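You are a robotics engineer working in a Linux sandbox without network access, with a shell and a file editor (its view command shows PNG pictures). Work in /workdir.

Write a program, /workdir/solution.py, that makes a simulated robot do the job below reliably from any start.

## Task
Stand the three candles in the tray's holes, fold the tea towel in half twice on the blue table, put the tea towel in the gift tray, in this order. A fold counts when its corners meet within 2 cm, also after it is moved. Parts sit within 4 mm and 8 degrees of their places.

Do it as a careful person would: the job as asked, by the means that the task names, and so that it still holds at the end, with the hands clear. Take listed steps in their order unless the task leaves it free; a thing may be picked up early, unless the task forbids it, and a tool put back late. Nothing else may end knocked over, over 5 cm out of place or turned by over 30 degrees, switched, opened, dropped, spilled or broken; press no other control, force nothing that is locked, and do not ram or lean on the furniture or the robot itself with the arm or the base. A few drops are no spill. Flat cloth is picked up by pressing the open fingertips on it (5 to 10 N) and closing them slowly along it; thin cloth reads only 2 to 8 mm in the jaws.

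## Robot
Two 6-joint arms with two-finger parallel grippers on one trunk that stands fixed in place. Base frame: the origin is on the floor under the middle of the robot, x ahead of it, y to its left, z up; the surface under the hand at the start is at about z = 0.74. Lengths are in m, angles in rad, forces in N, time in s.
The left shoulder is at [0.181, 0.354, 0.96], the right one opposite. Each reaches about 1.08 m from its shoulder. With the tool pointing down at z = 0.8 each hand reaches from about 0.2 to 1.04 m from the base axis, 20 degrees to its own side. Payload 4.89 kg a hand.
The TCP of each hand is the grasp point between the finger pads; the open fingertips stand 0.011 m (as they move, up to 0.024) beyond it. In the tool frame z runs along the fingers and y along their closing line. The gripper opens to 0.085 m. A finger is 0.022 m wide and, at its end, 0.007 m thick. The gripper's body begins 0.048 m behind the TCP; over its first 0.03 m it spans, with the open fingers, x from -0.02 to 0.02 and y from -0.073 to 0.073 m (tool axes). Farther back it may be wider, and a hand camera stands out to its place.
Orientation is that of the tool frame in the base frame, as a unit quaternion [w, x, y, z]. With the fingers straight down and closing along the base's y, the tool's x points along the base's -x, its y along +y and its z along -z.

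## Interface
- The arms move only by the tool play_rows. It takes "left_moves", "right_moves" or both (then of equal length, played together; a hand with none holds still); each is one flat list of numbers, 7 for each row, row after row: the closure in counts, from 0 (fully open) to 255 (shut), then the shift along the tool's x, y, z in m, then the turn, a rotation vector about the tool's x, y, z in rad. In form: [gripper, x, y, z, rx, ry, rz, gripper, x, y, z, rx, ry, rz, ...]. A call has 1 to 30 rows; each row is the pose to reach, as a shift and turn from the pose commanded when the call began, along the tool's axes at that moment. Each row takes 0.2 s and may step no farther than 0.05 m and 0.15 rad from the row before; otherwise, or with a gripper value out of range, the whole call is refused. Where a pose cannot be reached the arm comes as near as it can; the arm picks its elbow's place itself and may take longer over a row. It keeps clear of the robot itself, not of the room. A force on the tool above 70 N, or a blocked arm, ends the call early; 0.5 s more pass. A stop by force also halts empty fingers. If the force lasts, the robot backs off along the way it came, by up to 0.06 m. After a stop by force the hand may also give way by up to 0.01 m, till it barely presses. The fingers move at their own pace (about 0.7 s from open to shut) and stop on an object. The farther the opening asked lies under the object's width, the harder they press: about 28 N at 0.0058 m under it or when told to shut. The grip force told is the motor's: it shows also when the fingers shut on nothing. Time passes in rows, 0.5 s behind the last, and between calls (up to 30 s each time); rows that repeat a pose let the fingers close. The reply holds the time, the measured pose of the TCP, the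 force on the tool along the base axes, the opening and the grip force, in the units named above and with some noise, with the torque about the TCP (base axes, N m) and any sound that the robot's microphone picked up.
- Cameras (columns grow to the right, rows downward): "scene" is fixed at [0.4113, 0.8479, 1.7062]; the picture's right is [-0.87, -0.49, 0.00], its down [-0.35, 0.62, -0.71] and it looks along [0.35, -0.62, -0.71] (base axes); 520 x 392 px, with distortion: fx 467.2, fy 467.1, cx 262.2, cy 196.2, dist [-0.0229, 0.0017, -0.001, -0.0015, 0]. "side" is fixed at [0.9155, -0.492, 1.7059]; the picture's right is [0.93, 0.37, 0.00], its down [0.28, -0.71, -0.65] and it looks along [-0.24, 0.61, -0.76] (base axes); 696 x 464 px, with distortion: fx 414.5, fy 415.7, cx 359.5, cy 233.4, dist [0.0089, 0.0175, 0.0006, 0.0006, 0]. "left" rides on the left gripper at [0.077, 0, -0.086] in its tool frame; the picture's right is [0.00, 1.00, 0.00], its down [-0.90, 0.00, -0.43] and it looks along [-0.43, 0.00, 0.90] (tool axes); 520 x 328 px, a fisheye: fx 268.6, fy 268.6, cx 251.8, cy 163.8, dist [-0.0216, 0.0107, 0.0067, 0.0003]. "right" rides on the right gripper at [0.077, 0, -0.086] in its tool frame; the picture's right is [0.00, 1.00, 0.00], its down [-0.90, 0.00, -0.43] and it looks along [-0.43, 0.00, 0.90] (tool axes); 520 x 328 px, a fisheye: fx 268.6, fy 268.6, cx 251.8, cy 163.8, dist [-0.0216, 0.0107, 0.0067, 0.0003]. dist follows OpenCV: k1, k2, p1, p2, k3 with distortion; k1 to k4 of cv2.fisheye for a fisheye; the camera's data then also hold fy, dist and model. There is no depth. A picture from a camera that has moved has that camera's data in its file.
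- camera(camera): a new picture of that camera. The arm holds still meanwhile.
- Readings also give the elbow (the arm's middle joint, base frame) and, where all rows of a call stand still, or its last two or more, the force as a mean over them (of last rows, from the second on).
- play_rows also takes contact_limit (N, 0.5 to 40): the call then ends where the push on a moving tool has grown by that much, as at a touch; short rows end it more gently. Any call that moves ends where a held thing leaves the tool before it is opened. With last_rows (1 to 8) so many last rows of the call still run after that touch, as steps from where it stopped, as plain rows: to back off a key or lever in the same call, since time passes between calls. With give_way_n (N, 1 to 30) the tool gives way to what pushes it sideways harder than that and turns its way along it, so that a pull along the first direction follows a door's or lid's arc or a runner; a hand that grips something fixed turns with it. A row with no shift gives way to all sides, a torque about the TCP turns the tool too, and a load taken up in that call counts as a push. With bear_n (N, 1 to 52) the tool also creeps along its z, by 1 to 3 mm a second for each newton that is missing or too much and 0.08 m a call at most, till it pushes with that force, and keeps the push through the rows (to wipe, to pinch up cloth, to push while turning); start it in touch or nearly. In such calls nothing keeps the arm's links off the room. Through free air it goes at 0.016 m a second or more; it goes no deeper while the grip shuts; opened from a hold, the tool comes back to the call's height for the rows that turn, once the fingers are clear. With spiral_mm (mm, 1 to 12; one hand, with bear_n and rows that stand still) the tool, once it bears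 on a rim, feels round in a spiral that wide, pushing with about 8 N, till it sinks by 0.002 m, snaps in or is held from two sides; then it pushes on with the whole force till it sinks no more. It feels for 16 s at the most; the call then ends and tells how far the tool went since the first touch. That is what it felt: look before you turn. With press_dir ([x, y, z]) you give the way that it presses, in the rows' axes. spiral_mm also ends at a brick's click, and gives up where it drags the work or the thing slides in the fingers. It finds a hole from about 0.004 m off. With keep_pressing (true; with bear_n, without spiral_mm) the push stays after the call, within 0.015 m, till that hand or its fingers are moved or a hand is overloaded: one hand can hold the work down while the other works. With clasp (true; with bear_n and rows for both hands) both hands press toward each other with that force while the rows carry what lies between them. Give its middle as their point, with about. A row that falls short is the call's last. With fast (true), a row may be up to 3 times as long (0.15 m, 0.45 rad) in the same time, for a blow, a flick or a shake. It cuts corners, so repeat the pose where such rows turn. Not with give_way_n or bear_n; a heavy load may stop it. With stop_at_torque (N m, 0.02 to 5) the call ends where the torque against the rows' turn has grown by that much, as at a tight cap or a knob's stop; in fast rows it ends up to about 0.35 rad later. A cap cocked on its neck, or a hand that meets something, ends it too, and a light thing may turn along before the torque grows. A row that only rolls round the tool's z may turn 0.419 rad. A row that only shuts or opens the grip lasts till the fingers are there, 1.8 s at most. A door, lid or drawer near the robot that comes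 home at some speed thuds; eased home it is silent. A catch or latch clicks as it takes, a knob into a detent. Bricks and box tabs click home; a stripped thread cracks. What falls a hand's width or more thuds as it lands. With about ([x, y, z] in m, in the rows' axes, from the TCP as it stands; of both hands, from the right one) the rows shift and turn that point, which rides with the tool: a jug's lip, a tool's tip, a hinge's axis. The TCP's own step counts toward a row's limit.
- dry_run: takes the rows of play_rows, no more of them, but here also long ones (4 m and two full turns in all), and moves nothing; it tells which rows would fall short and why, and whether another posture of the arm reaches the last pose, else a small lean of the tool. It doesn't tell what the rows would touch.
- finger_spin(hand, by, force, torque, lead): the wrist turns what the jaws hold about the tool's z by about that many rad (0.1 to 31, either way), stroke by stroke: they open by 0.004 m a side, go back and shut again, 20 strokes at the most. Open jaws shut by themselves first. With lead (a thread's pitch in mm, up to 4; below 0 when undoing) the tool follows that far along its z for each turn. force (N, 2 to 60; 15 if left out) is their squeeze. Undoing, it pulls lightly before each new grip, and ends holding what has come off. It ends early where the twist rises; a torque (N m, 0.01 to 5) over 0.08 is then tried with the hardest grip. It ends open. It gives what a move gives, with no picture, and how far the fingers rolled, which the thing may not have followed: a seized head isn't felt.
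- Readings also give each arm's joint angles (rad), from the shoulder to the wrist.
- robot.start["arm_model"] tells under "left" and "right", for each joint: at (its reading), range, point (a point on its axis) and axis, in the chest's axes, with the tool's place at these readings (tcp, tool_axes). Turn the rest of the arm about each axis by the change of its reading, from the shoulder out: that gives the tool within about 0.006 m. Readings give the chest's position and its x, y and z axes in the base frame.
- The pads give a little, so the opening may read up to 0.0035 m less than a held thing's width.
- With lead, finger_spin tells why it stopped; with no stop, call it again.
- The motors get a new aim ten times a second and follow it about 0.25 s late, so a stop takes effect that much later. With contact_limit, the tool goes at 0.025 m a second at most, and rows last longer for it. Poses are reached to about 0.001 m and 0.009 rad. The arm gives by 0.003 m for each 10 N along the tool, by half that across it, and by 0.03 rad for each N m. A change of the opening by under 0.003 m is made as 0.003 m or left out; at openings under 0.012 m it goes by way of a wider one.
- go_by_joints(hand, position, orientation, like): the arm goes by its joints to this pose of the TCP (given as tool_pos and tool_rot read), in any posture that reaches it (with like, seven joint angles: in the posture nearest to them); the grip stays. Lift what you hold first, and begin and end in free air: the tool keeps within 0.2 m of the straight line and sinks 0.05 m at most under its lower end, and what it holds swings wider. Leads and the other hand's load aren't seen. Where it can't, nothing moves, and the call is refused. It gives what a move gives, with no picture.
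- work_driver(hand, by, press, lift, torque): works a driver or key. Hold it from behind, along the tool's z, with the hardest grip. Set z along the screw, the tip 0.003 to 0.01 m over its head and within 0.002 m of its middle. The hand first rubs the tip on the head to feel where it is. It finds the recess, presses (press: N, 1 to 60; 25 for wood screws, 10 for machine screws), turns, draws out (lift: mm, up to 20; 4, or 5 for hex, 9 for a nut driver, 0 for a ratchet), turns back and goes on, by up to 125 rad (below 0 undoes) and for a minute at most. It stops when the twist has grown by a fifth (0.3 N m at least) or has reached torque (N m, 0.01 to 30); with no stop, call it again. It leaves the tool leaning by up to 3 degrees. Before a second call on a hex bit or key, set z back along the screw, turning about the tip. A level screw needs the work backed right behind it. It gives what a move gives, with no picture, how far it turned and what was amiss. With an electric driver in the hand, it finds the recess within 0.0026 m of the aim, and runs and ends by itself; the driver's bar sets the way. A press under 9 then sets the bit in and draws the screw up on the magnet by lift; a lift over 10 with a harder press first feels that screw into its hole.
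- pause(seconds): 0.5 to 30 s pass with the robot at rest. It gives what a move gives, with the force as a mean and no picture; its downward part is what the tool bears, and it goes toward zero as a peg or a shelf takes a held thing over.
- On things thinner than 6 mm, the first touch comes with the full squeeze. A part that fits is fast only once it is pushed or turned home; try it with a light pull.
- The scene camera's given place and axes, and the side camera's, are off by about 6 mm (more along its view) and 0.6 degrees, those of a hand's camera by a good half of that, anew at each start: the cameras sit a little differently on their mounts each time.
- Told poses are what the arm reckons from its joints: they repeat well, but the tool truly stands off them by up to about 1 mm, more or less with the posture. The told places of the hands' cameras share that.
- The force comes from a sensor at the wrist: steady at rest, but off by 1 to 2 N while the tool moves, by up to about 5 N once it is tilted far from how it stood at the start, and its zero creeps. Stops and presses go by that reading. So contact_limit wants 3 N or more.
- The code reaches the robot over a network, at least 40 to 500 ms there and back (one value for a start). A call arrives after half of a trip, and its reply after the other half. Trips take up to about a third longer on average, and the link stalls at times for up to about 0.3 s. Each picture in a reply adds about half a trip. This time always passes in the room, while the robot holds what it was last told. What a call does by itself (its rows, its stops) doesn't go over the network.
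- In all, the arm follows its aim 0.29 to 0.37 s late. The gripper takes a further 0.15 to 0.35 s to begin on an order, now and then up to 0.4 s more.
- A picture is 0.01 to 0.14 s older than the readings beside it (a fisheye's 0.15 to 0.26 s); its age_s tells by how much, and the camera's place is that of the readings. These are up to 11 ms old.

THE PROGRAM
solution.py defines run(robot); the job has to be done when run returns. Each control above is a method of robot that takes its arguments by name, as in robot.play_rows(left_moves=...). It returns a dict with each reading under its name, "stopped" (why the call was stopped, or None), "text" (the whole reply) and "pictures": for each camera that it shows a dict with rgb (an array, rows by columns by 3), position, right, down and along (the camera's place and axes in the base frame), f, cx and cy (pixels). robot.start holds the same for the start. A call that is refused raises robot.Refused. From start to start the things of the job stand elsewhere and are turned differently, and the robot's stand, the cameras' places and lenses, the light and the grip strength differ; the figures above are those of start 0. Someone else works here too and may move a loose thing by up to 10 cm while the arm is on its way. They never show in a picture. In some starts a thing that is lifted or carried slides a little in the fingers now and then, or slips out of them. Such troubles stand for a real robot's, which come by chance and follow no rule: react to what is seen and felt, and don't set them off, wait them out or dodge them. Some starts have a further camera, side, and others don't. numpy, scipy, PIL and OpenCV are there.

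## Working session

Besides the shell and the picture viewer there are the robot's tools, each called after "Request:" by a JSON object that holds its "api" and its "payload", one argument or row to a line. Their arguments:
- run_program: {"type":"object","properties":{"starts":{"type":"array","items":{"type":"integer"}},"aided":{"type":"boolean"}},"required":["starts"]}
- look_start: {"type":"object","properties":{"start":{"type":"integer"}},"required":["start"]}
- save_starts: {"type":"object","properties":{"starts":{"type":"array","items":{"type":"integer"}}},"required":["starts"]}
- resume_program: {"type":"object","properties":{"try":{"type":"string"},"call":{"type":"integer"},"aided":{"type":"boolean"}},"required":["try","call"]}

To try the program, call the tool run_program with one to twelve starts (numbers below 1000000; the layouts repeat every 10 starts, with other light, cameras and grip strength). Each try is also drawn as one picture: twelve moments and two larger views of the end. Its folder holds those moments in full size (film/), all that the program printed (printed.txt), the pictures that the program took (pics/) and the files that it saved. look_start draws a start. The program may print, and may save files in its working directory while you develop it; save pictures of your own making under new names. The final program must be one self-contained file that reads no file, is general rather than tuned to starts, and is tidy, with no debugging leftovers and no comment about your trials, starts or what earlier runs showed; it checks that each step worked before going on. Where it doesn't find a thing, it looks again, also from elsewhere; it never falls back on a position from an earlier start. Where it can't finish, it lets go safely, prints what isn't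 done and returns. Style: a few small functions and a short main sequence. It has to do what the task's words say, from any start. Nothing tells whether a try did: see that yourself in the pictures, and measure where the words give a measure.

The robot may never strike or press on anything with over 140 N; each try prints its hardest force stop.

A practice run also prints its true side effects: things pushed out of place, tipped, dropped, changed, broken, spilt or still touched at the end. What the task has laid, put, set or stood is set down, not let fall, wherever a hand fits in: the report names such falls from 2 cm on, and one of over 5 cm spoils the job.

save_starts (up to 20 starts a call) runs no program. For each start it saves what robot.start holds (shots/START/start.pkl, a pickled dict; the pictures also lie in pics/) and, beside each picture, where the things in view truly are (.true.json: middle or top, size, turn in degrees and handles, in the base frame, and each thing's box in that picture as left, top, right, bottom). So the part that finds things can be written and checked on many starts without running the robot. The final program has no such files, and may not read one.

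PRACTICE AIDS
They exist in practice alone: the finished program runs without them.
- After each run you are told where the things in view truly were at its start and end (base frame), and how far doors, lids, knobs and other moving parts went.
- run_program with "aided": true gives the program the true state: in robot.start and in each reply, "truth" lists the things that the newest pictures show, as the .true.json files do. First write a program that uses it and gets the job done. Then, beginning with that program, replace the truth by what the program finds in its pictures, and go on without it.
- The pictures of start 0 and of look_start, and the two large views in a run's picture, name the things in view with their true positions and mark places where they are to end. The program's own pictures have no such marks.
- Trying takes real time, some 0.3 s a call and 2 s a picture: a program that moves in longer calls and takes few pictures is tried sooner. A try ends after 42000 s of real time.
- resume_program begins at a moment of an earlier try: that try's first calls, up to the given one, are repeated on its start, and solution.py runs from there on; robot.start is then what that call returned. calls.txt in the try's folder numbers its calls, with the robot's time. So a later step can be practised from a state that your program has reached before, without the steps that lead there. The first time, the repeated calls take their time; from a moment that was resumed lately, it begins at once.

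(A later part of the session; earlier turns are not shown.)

```bash
cd /workdir; cat exp.py; cat devhead.py; cat build.sh; cat scenes.py | head -30; cat t39.py
```

```text
BACK = [(-0.3, 0.05, 0.45, 1), (-0.305, 0.1, 0.3, 1)]
WAYS = {
    "E1": ([(0, 0.03, 0.9, 1), (0.08, 0.2, 0.9, 0.7), (0.08, 0.31, 0.7, 0.3), (-0.04, 0.31, 0.5, 0.3)],
           [(-0.41, 0.31, 0.5, 0.3), (-0.41, 0.225, 0.5, 0.3), (-0.3, 0.19, 0.3, 0.5), (-0.2, 0.11, 0.1, 0.8), (-0.12, 0.04, 0, 1), (-0.095, 0.017, -0.1, 1)],
           [(-0.085, 0.03, -0.05, 1), (-0.085, 0.1, 0, 1)]),
    "E2": ([(0, 0.03, 0.9, 1), (0.12, 0.2, 0.9, 0.7), (0.14, 0.31, 0.9, 0.3)],
           [(-0.11, 0.31, 0.9, 0.3), (-0.055, 0.25, 0.9, 0.3), (-0.1, 0.215, 0.9, 0.4), (-0.16, 0.165, 0.9, 0.6), (-0.26, 0.06, 0.7, 1), (-0.287, 0.02, 0.45, 1)], BACK),
    "E3": ([(0, 0.03, 0.9, 1), (0.08, 0.16, 0.4, 0.8), (0.12, 0.26, 0, 0.5), (0, 0.3, -0.6, 0.3)],
           [(-0.14, 0.31, 0, 0.3), (-0.05, 0.26, 0, 0.3), (-0.08, 0.215, 0, 0.3), (-0.135, 0.185, 0, 0.45), (-0.195, 0.13, 0.1, 0.7), (-0.26, 0.055, 0.3, 1), (-0.287, 0.02, 0.45, 1)], BACK),
}


def inspect(arms, scene, frame, v, tag):
    arms.tag = tag
    cloth = see_packet(arms, scene, frame, v)
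    if not arms.thing("tea towel"):
        side_look(arms, "x")
    true = report(arms, tag, frame)
    misfit = packet_misfit(cloth)
    arms.log(f"MISFIT {1000 * misfit:.0f} {getattr(cloth, 'dev', cloth.share)}")
    return cloth, 9 if true is None or misfit > 1 else spatial.distance.pdist(true).max()


def trials(arms, scene, brink, side, plan, until, watch=False):
    ahead, name = brink.deep, "fold"
    for n, (next_name, offset) in enumerate(plan):
        cloth, apart = inspect(arms, scene, brink, 0.1, f"packet {name}")
        if apart > 0.045:
            return
        name, last = next_name, n == len(plan) - 1 or arms.readings["clock"] > until or apart > 0.028
        tail, edge = packet_tail(cloth, ahead), true_brink(cloth.views[0], brink)
        true_side = np.sign(tail.uv(cloth_truth(arms))[:, 0].mean())
        arms.log(f"!VARIANT {name} {offset} side {side} {true_side} brink {1000 * brink.uv(edge.origin)[1]:.0f} {edge.origin}")
        slide_to_brink(arms, tail, edge)
        side_look(arms, "slid", edge)
        if last:
            arms.tag = "holes"
            sight_holes(arms, scene)
        offset *= true_side
        take_packet(arms, edge, offset)
        up, down, off = WAYS[name]
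        berth, drop = (scene.tray, 0) if last else (Frame(edge.at(0, 0.37 if name == "E1" else 0.34), edge.deep), 0.004)
        follow(arms, edge, up, offset)
        if watch:
            arms.move({"left": [view_pose("left", at_height(edge.at(0, 0.05), TABLE_Z + 0.14), 0.48, edge.yaw - np.pi / 2, 1.15, 0.15)]}, cloth=True)
            snap(arms, "hang", edge, "left")
        follow(arms, berth, [(v, h - drop, lean, share) for v, h, lean, share in down], offset)
        arms.log("laid", "right")
        arms.grip({"right": 0.022})
        follow(arms, berth, off, offset, 0.1)
        if last:
            inspect(arms, scene, scene.tray, -0.21, f"tray {name}")
            arms.log(f"TRAY {[x.get('centre', x.get('top')) for x in arms.thing('gift tray')]} {scene.tray.origin}")
            return
        ahead = -brink.deep if name == "E1" else brink.deep


def run(robot):
    if "SCENES" in globals():
        arms, scene, p = resumed(robot)
        brink = find_brink(scene)
        side = fold_across(arms, Frame(*p["edge"]), 0.174, brink)
        return trials(arms, scene, brink, side, [("E3", 0.055), ("E2", 0.055), ("E3", 0.055)], 999, True)
    arms = Arms(robot)
    rng = np.random.default_rng(int(abs(robot.start["pictures"]["scene"]["position"][0]) * 1e4))
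    scene = find_scene(arms)
    arms.log(f"CANDLES {place_candles(arms, scene)}")
    brink, history, attempt = find_brink(scene), [[]], 0
    for n in range(30):
        if arms.readings["clock"] > 680:
            return
        with contextlib.suppress(Stuck):
            arms.tag = f"s{n}"
            cloth = see_towel(arms, scene, attempt)
            if not arms.thing("tea towel"):
                side_look(arms, "x")
            cloth.true = report(arms, f"s{n}")
            arms.log(f"share {cloth.share:.2f} corners {[round(float(k.likeness), 2) for k in cloth.corners]}")
            if poses := middle_grips(arms, scene, cloth):
                strip = see_strip(arms, scene, fold_lengthwise(arms, scene, poses))
                if strip and (side := fold_across(arms, *strip, brink)):
                    plan = [(str(rng.choice(NAMES)), float(rng.choice([0.05, 0.063]))) for _ in range(4)]
                    trials(arms, scene, brink, side, plan, 660)
                history = [[]]
            else:
                history.append(open_out(arms, scene, cloth, history) if cloth.share > 0.05 else [])
                attempt += not history[-1]


NAMES = ["E3", "E3", "E2", "E1"]


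def cloth_truth(arms):
    return np.array(arms.thing("tea towel")[0]["own_corners"])


def report(arms, tag, frame=None):
    if not arms.thing("tea towel"):
        return None
    t = arms.thing("tea towel")[0]
    c = np.array(t["own_corners"])
    apart = np.linalg.norm(c[:, None] - c, axis=-1)
    if frame is not None:
        c[:, :2] = frame.uv(c); c[:, 2] -= CLOTH_Z
    arms.log(f"== {tag}: {np.round(c * 1000).astype(int).tolist()} open {t['lies_open']} top {t['top_z']} pairs {np.sort(np.round(1000 * apart[np.triu_indices(4, 1)]).astype(int)).tolist()}")
    return np.array(t["own_corners"])


def see(arms, scene, tag, frame=None):
    arms.tag = tag
    cloth = see_towel(arms, scene)
    if not arms.thing("tea towel"):
        side_look(arms, "x")
    cloth.true = report(arms, tag, frame)
    return cloth


def side_look(arms, tag, frame=None):
    arms.truth = arms.robot.camera(camera="scene").get("truth") or arms.truth
    arms.calls += 1
    report(arms, tag, frame)



def resumed(robot):
    robot.start = {**robot.pause(seconds=0.5), "pictures": {}}
    arms = Arms(robot)
    here = arms.pose("right")
    key = min(SCENES, key=lambda k: np.linalg.norm(np.array(SCENES[k]["right"]) - here[:3]) + abs(SCENES[k]["clock"] - arms.readings["clock"]))
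    p = SCENES[key]
    table = Frame(*p["table"][:2]); table.length, table.depth = p["table"][2:]
    scene = Scene(table, Frame(*p["tray"]))
    scene.fixtures = spatial.KDTree(np.array(p["back"] + [(9, 9)]))
    arms.rest = {hand: rest_pose(hand, bearing(hand, table.at(SIDE[hand] * table.length / 2, 0))) for hand in HANDS}
    back = np.array(p["back"])
    pickle.dump(dict(table=vars(scene.table), tray=vars(scene.tray), back=back), open("scene.pkl", "wb"))
    arms.log(f"resumed {key}")
    return arms, scene, p



def snap(arms, tag, frame=None, hand="right"):
    arms.tag = tag
    arms.look(hand)
    if not arms.thing("tea towel"):
        side_look(arms, tag, frame)
    else:
        report(arms, tag, frame)
#!/bin/bash
cd /workdir; cat src/core.py src/view.py src/scene.py src/candles.py src/towelsee.py src/towel.py src/fold1.py src/fold2.py "$@" > solution.py; python3 -c "import runpy; runpy.run_path('solution.py')"
SCENES = {'013_start79:121': {'table': [[0.58, 0.0725], [1.0, -0.0], 1.2950000762939453, 0.6949999332427979], 'tray': [[0.956, -0.263], [1.0, -0.0]], 'back': [[1.14, -0.335], [1.145, -0.335], [1.15, -0.355], [1.15, -0.34], [1.15, -0.325], [1.155, -0.36], [1.155, -0.345], [1.155, -0.33], [1.155, -0.315], [1.155, 0.5], [1.155, 0.515], [1.16, -0.355], [1.16, -0.34], [1.16, -0.325], [1.16, -0.31], [1.16, 0.495], [1.16, 0.51], [1.16, 0.525], [1.165, -0.36], [1.165, -0.345], [1.165, -0.33], [1.165, -0.315], [1.165, 0.485], [1.165, 0.5], [1.165, 0.515], [1.165, 0.53], [1.17, -0.365], [1.17, -0.35], [1.17, -0.335], [1.17, -0.32], [1.17, -0.305], [1.17, 0.49], [1.17, 0.505], [1.17, 0.52], [1.17, 0.535], [1.175, -0.365], [1.175, -0.35], [1.175, -0.335], [1.175, -0.32], [1.175, -0.305], [1.175, 0.49], [1.175, 0.505], [1.175, 0.52], [1.175, 0.535], [1.18, -0.51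], [1.18, -0.38], [1.18, -0.365], [1.18, -0.35], [1.18, -0.335], [1.18, -0.32], [1.18, -0.305], [1.18, 0.49], [1.18, 0.505], [1.18, 0.52], [1.18, 0.535], [1.185, -0.52], [1.185, -0.505], [1.185, -0.49], [1.185, -0.37], [1.185, -0.355], [1.185, -0.34], [1.185, -0.325], [1.185, -0.31], [1.185, 0.485], [1.185, 0.5], [1.185, 0.515], [1.185, 0.53], [1.19, -0.535], [1.19, -0.52], [1.19, -0.505], [1.19, -0.49], [1.19, -0.37], [1.19, -0.355], [1.19, -0.34], [1.19, -0.325], [1.19, -0.31], [1.19, 0.49], [1.19, 0.505], [1.19, 0.52], [1.19, 0.535], [1.195, -0.535], [1.195, -0.52], [1.195, -0.505], [1.195, -0.49], [1.195, -0.37], [1.195, -0.355], [1.195, -0.34], [1.195, -0.325], [1.195, -0.31], [1.195, 0.49], [1.195, 0.505], [1.195, 0.52], [1.195, 0.535], [1.2, -0.54], [1.2, -0.525], [1.2, -0.51], [1.2, -0.495], [1.2, -0.38], [1.2, -0.365], [1.2, -0.35], [1.2, -0.335], [1.2, -0.32], [1.2, 0.485], [1.2, 0.5], [1.2, 0.515], [1.2, 0.53], [1.205, -0.545], [1.205, -0.53], [1.205, -0.515], [1.205, -0.5], [1.205, -0.485], [1.205, -0.37], [1.205, -0.355], [1.205, -0.34], [1.205, -0.325], [1.205, 0.485], [1.205, 0.5], [1.205, 0.515], [1.205, 0.53], [1.21, -0.55], [1.21, -0.535], [1.21, -0.52], [1.21, -0.505], [1.21, -0.49], [1.21, -0.37], [1.21, -0.355], [1.21, -0.34], [1.21, 0.485], [1.21, 0.5], [1.21, 0.515], [1.21, 0.53], [1.215, -0.55], [1.215, -0.535], [1.215, -0.52], [1.215, -0.505], [1.215, -0.49], [1.215, -0.365], [1.215, -0.35], [1.215, -0.335], [1.215, 0.5], [1.215, 0.515], [1.215, 0.53], [1.22, -0.55], [1.22, -0.535], [1.22, -0.52], [1.22, -0.505], [1.22, -0.49], [1.22, -0.355], [1.22, 0.495], [1.22, 0.51], [1.22, 0.525], [1.225, -0.55], [1.225, -0.535], [1.225, -0.52], [1.225, -0.505], [1.225, 0.5], [1.225, 0.515], [1.225, 0.53], [1.23, -0.54], [1.23, -0.525], [1.23, -0.51], [1.23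, -0.495], [1.23, 0.515], [1.235, -0.545], [1.235, -0.53], [1.235, -0.515], [1.235, -0.5], [1.24, -0.54], [1.24, -0.525], [1.24, -0.51], [1.245, -0.545], [1.245, -0.53], [1.245, -0.515], [1.25, -0.53]], 'clock': 278.0, 'right': [0, 0, 0], 'edge': [[0.61499, 0.1855], [0.99995, 0.01]]}, '013_start82:199': {'table': [[0.58007, -0.02845], [0.99998, -0.00641], 1.3257097575800365, 0.7077419134647052], 'tray': [[0.95793, -0.36373], [0.99998, -0.00641]], 'back': [[1.152, -0.445], [1.157, -0.45], [1.157, -0.435], [1.162, -0.46], [1.162, -0.445], [1.163, -0.43], [1.168, 0.405], [1.167, -0.465], [1.167, -0.45], [1.167, -0.435], [1.168, -0.42], [1.173, 0.4], [1.173, 0.415], [1.172, -0.47], [1.172, -0.455], [1.172, -0.44], [1.173, -0.425], [1.178, 0.39], [1.178, 0.405], [1.178, 0.42], [1.177, -0.47], [1.177, -0.455], [1.177, -0.44], [1.178, -0.425], [1.183, 0.39], [1.183, 0.405], [1.183, 0.42], [1.182, -0.475], [1.182, -0.46], [1.182, -0.445], [1.183, -0.43], [1.188, 0.38], [1.188, 0.395], [1.188, 0.41], [1.188, 0.425], [1.187, -0.47], [1.187, -0.455], [1.187, -0.44], [1.188, -0.425], [1.193, 0.385], [1.193, 0.4], [1.193, 0.415], [1.193, 0.43], [1.192, -0.475], [1.192, -0.46], [1.192, -0.445], [1.193, -0.43], [1.198, 0.38], [1.198, 0.395], [1.198, 0.41], [1.198, 0.425], [1.196, -0.63], [1.196, -0.615], [1.197, -0.475], [1.197, -0.46], [1.197, -0.445], [1.198, -0.43], [1.203, 0.38], [1.203, 0.395], [1.203, 0.41], [1.203, 0.425], [1.201, -0.64], [1.201, -0.625], [1.201, -0.61], [1.202, -0.51], [1.202, -0.495], [1.202, -0.47], [1.202, -0.455], [1.202, -0.44], [1.203, -0.425], [1.208, 0.395], [1.208, 0.41], [1.208, 0.425], [1.206, -0.645], [1.206, -0.63], [1.206, -0.615], [1.207, -0.515], [1.207, -0.5], [1.207, -0.475], [1.207, -0.46], [1.207, -0.445], [1.208, -0.43], [1.213, 0.395], [1.213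, 0.41], [1.213, 0.425], [1.211, -0.645], [1.211, -0.63], [1.211, -0.615], [1.212, -0.515], [1.212, -0.5], [1.212, -0.475], [1.212, -0.46], [1.212, -0.445], [1.218, 0.39], [1.218, 0.405], [1.218, 0.42], [1.218, 0.435], [1.216, -0.64], [1.216, -0.625], [1.216, -0.61], [1.217, -0.48], [1.217, -0.465], [1.217, -0.45], [1.223, 0.4], [1.223, 0.415], [1.223, 0.43], [1.221, -0.645], [1.221, -0.63], [1.221, -0.615], [1.222, -0.47], [1.222, -0.455], [1.228, 0.405], [1.228, 0.42], [1.228, 0.435], [1.226, -0.64], [1.226, -0.625], [1.226, -0.61], [1.233, 0.405], [1.233, 0.42], [1.231, -0.65], [1.231, -0.635], [1.231, -0.62], [1.238, 0.414], [1.236, -0.646], [1.236, -0.631], [1.236, -0.616], [1.241, -0.641], [1.241, -0.626], [1.246, -0.646], [1.246, -0.631]], 'clock': 458.5, 'right': [0, 0, 0], 'edge': [[0.61874, 0.06971], [0.99994, -0.01125]]}, '013_start76:122': {'table': [[0.58, -0.1225], [1.0, -0.0], 1.2949999570846558, 0.684999942779541], 'tray': [[0.955, -0.464], [1.0, 0.0]], 'back': [[1.14, -0.54], [1.14, -0.525], [1.145, -0.54], [1.145, -0.525], [1.145, 0.3], [1.15, -0.56], [1.15, -0.545], [1.15, -0.53], [1.15, -0.515], [1.15, 0.295], [1.15, 0.31], [1.155, -0.565], [1.155, -0.55], [1.155, -0.535], [1.155, -0.52], [1.155, -0.505], [1.155, 0.295], [1.155, 0.31], [1.155, 0.325], [1.16, -0.565], [1.16, -0.55], [1.16, -0.535], [1.16, -0.52], [1.16, -0.505], [1.16, 0.29], [1.16, 0.305], [1.16, 0.32], [1.16, 0.335], [1.165, -0.57], [1.165, -0.555], [1.165, -0.54], [1.165, -0.525], [1.165, -0.51], [1.165, 0.285], [1.165, 0.3], [1.165, 0.315], [1.165, 0.33], [1.17, -0.58], [1.17, -0.565], [1.17, -0.55], [1.17, -0.535], [1.17, -0.52], [1.17, -0.505], [1.17, 0.29], [1.17, 0.305], [1.17, 0.32], [1.17, 0.335], [1.175, -0.58], [1.175, -0.565], [1.175, -0.55], [1.175, -0.535], [1.175, -0.52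], [1.175, -0.505], [1.175, 0.285], [1.175, 0.3], [1.175, 0.315], [1.175, 0.33], [1.18, -0.72], [1.18, -0.705], [1.18, -0.585], [1.18, -0.57], [1.18, -0.555], [1.18, -0.54], [1.18, -0.525], [1.18, -0.51], [1.18, 0.28], [1.18, 0.295], [1.18, 0.31], [1.18, 0.325], [1.18, 0.34], [1.185, -0.72], [1.185, -0.705], [1.185, -0.69], [1.185, -0.58], [1.185, -0.565], [1.185, -0.55], [1.185, -0.535], [1.185, -0.52], [1.185, -0.505], [1.185, 0.285], [1.185, 0.3], [1.185, 0.315], [1.185, 0.33], [1.185, 0.345], [1.19, -0.725], [1.19, -0.71], [1.19, -0.695], [1.19, -0.59], [1.19, -0.575], [1.19, -0.56], [1.19, -0.545], [1.19, -0.53], [1.19, -0.515], [1.19, 0.28], [1.19, 0.295], [1.19, 0.31], [1.19, 0.325], [1.19, 0.34], [1.195, -0.735], [1.195, -0.72], [1.195, -0.705], [1.195, -0.69], [1.195, -0.585], [1.195, -0.57], [1.195, -0.555], [1.195, -0.54], [1.195, -0.525], [1.195, -0.51], [1.195, 0.29], [1.195, 0.305], [1.195, 0.32], [1.195, 0.335], [1.2, -0.74], [1.2, -0.725], [1.2, -0.71], [1.2, -0.695], [1.2, -0.59], [1.2, -0.575], [1.2, -0.56], [1.2, -0.545], [1.2, -0.53], [1.2, -0.515], [1.2, 0.29], [1.2, 0.305], [1.2, 0.32], [1.2, 0.335], [1.205, -0.745], [1.205, -0.73], [1.205, -0.715], [1.205, -0.7], [1.205, -0.685], [1.205, -0.575], [1.205, -0.56], [1.205, -0.545], [1.205, -0.53], [1.205, 0.285], [1.205, 0.3], [1.205, 0.315], [1.205, 0.33], [1.21, -0.745], [1.21, -0.73], [1.21, -0.715], [1.21, -0.7], [1.21, -0.685], [1.21, -0.575], [1.21, -0.56], [1.21, -0.545], [1.21, -0.53], [1.21, 0.295], [1.21, 0.31], [1.21, 0.325], [1.21, 0.34], [1.215, -0.735], [1.215, -0.72], [1.215, -0.705], [1.215, -0.69], [1.215, -0.575], [1.215, -0.56], [1.215, -0.545], [1.215, 0.295], [1.215, 0.31], [1.215, 0.325], [1.22, -0.745], [1.22, -0.73], [1.22, -0.715], [1.22, -0.7], [1.22, -0.685], [1.22, -0.56],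 [1.22, -0.545], [1.22, 0.305], [1.22, 0.32], [1.225, -0.745], [1.225, -0.73], [1.225, -0.715], [1.225, -0.7], [1.225, -0.685], [1.225, -0.55], [1.225, 0.32], [1.23, -0.73], [1.23, -0.715], [1.23, -0.7], [1.235, -0.735], [1.235, -0.72], [1.235, -0.705], [1.24, -0.735], [1.24, -0.72], [1.245, -0.74], [1.245, -0.725]], 'clock': 274.9, 'right': [0, 0, 0], 'edge': [[0.61299, -0.0105], [0.99995, -0.01]]}, '013_start80:156': {'table': [[0.63, 0.1275], [1.0, -0.0], 1.3049999475479126, 0.7000000476837158], 'tray': [[1.004, -0.215], [1.0, -0.0]], 'back': [[1.2, -0.3], [1.2, -0.285], [1.205, -0.305], [1.205, -0.29], [1.205, -0.275], [1.21, -0.31], [1.21, -0.295], [1.21, -0.28], [1.21, -0.265], [1.21, 0.555], [1.21, 0.57], [1.215, -0.305], [1.215, -0.29], [1.215, -0.275], [1.215, -0.26], [1.215, 0.545], [1.215, 0.56], [1.215, 0.575], [1.22, -0.315], [1.22, -0.3], [1.22, -0.285], [1.22, -0.27], [1.22, 0.53], [1.22, 0.545], [1.22, 0.56], [1.22, 0.575], [1.225, -0.315], [1.225, -0.3], [1.225, -0.285], [1.225, -0.27], [1.225, 0.53], [1.225, 0.545], [1.225, 0.56], [1.225, 0.575], [1.23, -0.32], [1.23, -0.305], [1.23, -0.29], [1.23, -0.275], [1.23, -0.26], [1.23, 0.54], [1.23, 0.555], [1.23, 0.57], [1.23, 0.585], [1.235, -0.31], [1.235, -0.295], [1.235, -0.28], [1.235, -0.265], [1.235, 0.535], [1.235, 0.55], [1.235, 0.565], [1.235, 0.58], [1.24, -0.475], [1.24, -0.46], [1.24, -0.325], [1.24, -0.31], [1.24, -0.295], [1.24, -0.28], [1.24, -0.265], [1.24, 0.535], [1.24, 0.55], [1.24, 0.565], [1.24, 0.58], [1.245, -0.485], [1.245, -0.47], [1.245, -0.455], [1.245, -0.44], [1.245, -0.315], [1.245, -0.3], [1.245, -0.285], [1.245, -0.27], [1.245, 0.53], [1.245, 0.545], [1.245, 0.56], [1.245, 0.575], [1.245, 0.59], [1.25, -0.475], [1.25, -0.46], [1.25, -0.445], [1.25, -0.32], [1.25, -0.305], [1.25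, -0.29], [1.25, -0.275], [1.25, 0.53], [1.25, 0.545], [1.25, 0.56], [1.25, 0.575], [1.25, 0.59], [1.255, -0.48], [1.255, -0.465], [1.255, -0.45], [1.255, -0.325], [1.255, -0.31], [1.255, -0.295], [1.255, -0.28], [1.255, -0.265], [1.255, 0.545], [1.255, 0.56], [1.255, 0.575], [1.255, 0.59], [1.26, -0.485], [1.26, -0.47], [1.26, -0.455], [1.26, -0.44], [1.26, -0.31], [1.26, -0.295], [1.26, -0.28], [1.26, 0.54], [1.26, 0.555], [1.26, 0.57], [1.26, 0.585], [1.265, -0.49], [1.265, -0.475], [1.265, -0.46], [1.265, -0.445], [1.265, -0.315], [1.265, -0.3], [1.265, -0.285], [1.265, 0.55], [1.265, 0.565], [1.265, 0.58], [1.265, 0.595], [1.27, -0.48], [1.27, -0.465], [1.27, -0.45], [1.27, -0.315], [1.27, -0.3], [1.27, -0.285], [1.27, 0.565], [1.27, 0.58], [1.275, -0.49], [1.275, -0.475], [1.275, -0.46], [1.275, -0.445], [1.275, -0.305], [1.275, -0.29], [1.275, 0.57], [1.275, 0.585], [1.28, -0.485], [1.28, -0.47], [1.28, -0.455], [1.28, -0.3], [1.28, 0.575], [1.285, -0.49], [1.285, -0.475], [1.285, -0.46], [1.285, 0.575], [1.29, -0.48], [1.29, -0.465], [1.295, -0.49], [1.295, -0.475], [1.295, -0.46], [1.3, -0.47]], 'clock': 341.09999999999997, 'right': [0, 0, 0], 'edge': [[0.642, 0.195], [1.0, 0.0]]}, '013_start90:142': {'table': [[0.63, 0.1325], [1.0, 0.0], 1.304999828338623, 0.699999988079071], 'tray': [[1.004, -0.214], [1.0, -0.0]], 'back': [[1.2, -0.3], [1.2, -0.285], [1.205, -0.305], [1.205, -0.29], [1.205, -0.275], [1.21, -0.305], [1.21, -0.29], [1.21, -0.275], [1.21, 0.545], [1.21, 0.56], [1.215, -0.31], [1.215, -0.295], [1.215, -0.28], [1.215, -0.265], [1.215, 0.545], [1.215, 0.56], [1.215, 0.575], [1.22, -0.305], [1.22, -0.29], [1.22, -0.275], [1.22, -0.26], [1.22, 0.545], [1.22, 0.56], [1.22, 0.575], [1.225, -0.31], [1.225, -0.295], [1.225, -0.28], [1.225, -0.265], [1.225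, 0.535], [1.225, 0.55], [1.225, 0.565], [1.225, 0.58], [1.23, -0.31], [1.23, -0.295], [1.23, -0.28], [1.23, -0.265], [1.23, 0.535], [1.23, 0.55], [1.23, 0.565], [1.23, 0.58], [1.235, -0.32], [1.235, -0.305], [1.235, -0.29], [1.235, -0.275], [1.235, -0.26], [1.235, 0.54], [1.235, 0.555], [1.235, 0.57], [1.235, 0.585], [1.24, -0.465], [1.24, -0.32], [1.24, -0.305], [1.24, -0.29], [1.24, -0.275], [1.24, 0.53], [1.24, 0.545], [1.24, 0.56], [1.24, 0.575], [1.24, 0.59], [1.245, -0.47], [1.245, -0.455], [1.245, -0.31], [1.245, -0.295], [1.245, -0.28], [1.245, -0.265], [1.245, 0.54], [1.245, 0.555], [1.245, 0.57], [1.245, 0.585], [1.25, -0.48], [1.25, -0.465], [1.25, -0.32], [1.25, -0.305], [1.25, -0.29], [1.25, -0.275], [1.25, 0.535], [1.25, 0.55], [1.25, 0.565], [1.25, 0.58], [1.255, -0.485], [1.255, -0.47], [1.255, -0.455], [1.255, -0.32], [1.255, -0.305], [1.255, -0.29], [1.255, -0.275], [1.255, 0.545], [1.255, 0.56], [1.255, 0.575], [1.255, 0.59], [1.26, -0.48], [1.26, -0.465], [1.26, -0.45], [1.26, -0.315], [1.26, -0.3], [1.26, -0.285], [1.26, 0.545], [1.26, 0.56], [1.26, 0.575], [1.26, 0.59], [1.265, -0.48], [1.265, -0.465], [1.265, -0.45], [1.265, -0.315], [1.265, -0.3], [1.265, -0.285], [1.265, 0.555], [1.265, 0.57], [1.265, 0.585], [1.27, -0.485], [1.27, -0.47], [1.27, -0.455], [1.27, -0.315], [1.27, -0.3], [1.27, -0.285], [1.27, 0.565], [1.27, 0.58], [1.275, -0.49], [1.275, -0.475], [1.275, -0.46], [1.275, -0.305], [1.275, 0.56], [1.275, 0.575], [1.275, 0.59], [1.28, -0.48], [1.28, -0.465], [1.28, -0.45], [1.28, 0.575], [1.285, -0.49], [1.285, -0.475], [1.285, -0.46], [1.29, -0.49], [1.29, -0.475], [1.29, -0.46], [1.295, -0.48], [1.295, -0.465]], 'clock': 359.2, 'right': [0, 0, 0], 'edge': [[0.642, 0.198], [1.0, -0.0]]}, '013_start78:168': {'table': [[0.63, 0.0825],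 [1.0, -0.0], 1.3050000667572021, 0.7000000476837158], 'tray': [[1.006, -0.264], [1.0, -0.0]], 'back': [[1.2, -0.34], [1.205, -0.35], [1.205, -0.335], [1.205, -0.32], [1.205, 0.515], [1.21, -0.35], [1.21, -0.335], [1.21, -0.32], [1.21, 0.5], [1.21, 0.515], [1.21, 0.53], [1.215, -0.35], [1.215, -0.335], [1.215, -0.32], [1.215, 0.49], [1.215, 0.505], [1.215, 0.52], [1.22, -0.365], [1.22, -0.35], [1.22, -0.335], [1.22, -0.32], [1.22, -0.305], [1.22, 0.495], [1.22, 0.51], [1.22, 0.525], [1.225, -0.365], [1.225, -0.35], [1.225, -0.335], [1.225, -0.32], [1.225, -0.305], [1.225, 0.495], [1.225, 0.51], [1.225, 0.525], [1.23, -0.37], [1.23, -0.355], [1.23, -0.34], [1.23, -0.325], [1.23, -0.31], [1.23, 0.49], [1.23, 0.505], [1.23, 0.52], [1.23, 0.535], [1.235, -0.36], [1.235, -0.345], [1.235, -0.33], [1.235, -0.315], [1.235, 0.485], [1.235, 0.5], [1.235, 0.515], [1.235, 0.53], [1.24, -0.5], [1.24, -0.37], [1.24, -0.355], [1.24, -0.34], [1.24, -0.325], [1.24, -0.31], [1.24, 0.49], [1.24, 0.505], [1.24, 0.52], [1.24, 0.535], [1.245, -0.515], [1.245, -0.5], [1.245, -0.485], [1.245, -0.365], [1.245, -0.35], [1.245, -0.335], [1.245, -0.32], [1.245, 0.485], [1.245, 0.5], [1.245, 0.515], [1.245, 0.53], [1.25, -0.53], [1.25, -0.515], [1.25, -0.5], [1.25, -0.485], [1.25, -0.365], [1.25, -0.35], [1.25, -0.335], [1.25, -0.32], [1.25, 0.49], [1.25, 0.505], [1.25, 0.52], [1.25, 0.535], [1.255, -0.53], [1.255, -0.515], [1.255, -0.5], [1.255, -0.485], [1.255, -0.365], [1.255, -0.35], [1.255, -0.335], [1.255, -0.32], [1.255, 0.5], [1.255, 0.515], [1.255, 0.53], [1.26, -0.54], [1.26, -0.525], [1.26, -0.51], [1.26, -0.495], [1.26, -0.375], [1.26, -0.36], [1.26, -0.345], [1.26, -0.33], [1.26, 0.5], [1.26, 0.515], [1.26, 0.53], [1.265, -0.54], [1.265, -0.525], [1.265, -0.51], [1.265, -0.495], [1.265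, -0.375], [1.265, -0.36], [1.265, -0.345], [1.265, 0.495], [1.265, 0.51], [1.265, 0.525], [1.27, -0.545], [1.27, -0.53], [1.27, -0.515], [1.27, -0.5], [1.27, -0.375], [1.27, -0.36], [1.27, -0.345], [1.27, 0.505], [1.27, 0.52], [1.27, 0.535], [1.275, -0.535], [1.275, -0.52], [1.275, -0.505], [1.275, -0.49], [1.275, -0.355], [1.275, 0.515], [1.28, -0.545], [1.28, -0.53], [1.28, -0.515], [1.28, -0.5], [1.285, -0.54], [1.285, -0.525], [1.285, -0.51], [1.29, -0.54], [1.29, -0.525], [1.29, -0.51], [1.295, -0.535], [1.295, -0.52], [1.3, -0.535], [1.305, -0.545], [1.305, -0.53]], 'clock': 378.5, 'right': [0, 0, 0], 'edge': [[0.64997, 0.15074], [0.99999, 0.00517]]}}
exec(open('dev2.py').read())
for f in ('towel','fold1','fold2'): exec(open(f'src/{f}.py').read())
for d in sys.argv[1:]:
    sc=load_scene(d)
    for e in views(d):
        if e['tag'].startswith(('packet','tray')):
            c=Cloth(sc,[e['view']]); t=[x for x in e['truth'] or [] if x['name']=='tea towel']; m=packet_misfit(c)
            b=Frame(sc.table.at(sc.table.uv(e['view'].position)[0],0.01),sc.table.deep)
            print(d,e['tag'],f"{1000*m:.0f}",getattr(c,'dev',c.share),'true',t and round(1000*spatial.distance.pdist(t[0]['own_corners']).max()),np.round(true_brink(e['view'],b).origin,4))
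```

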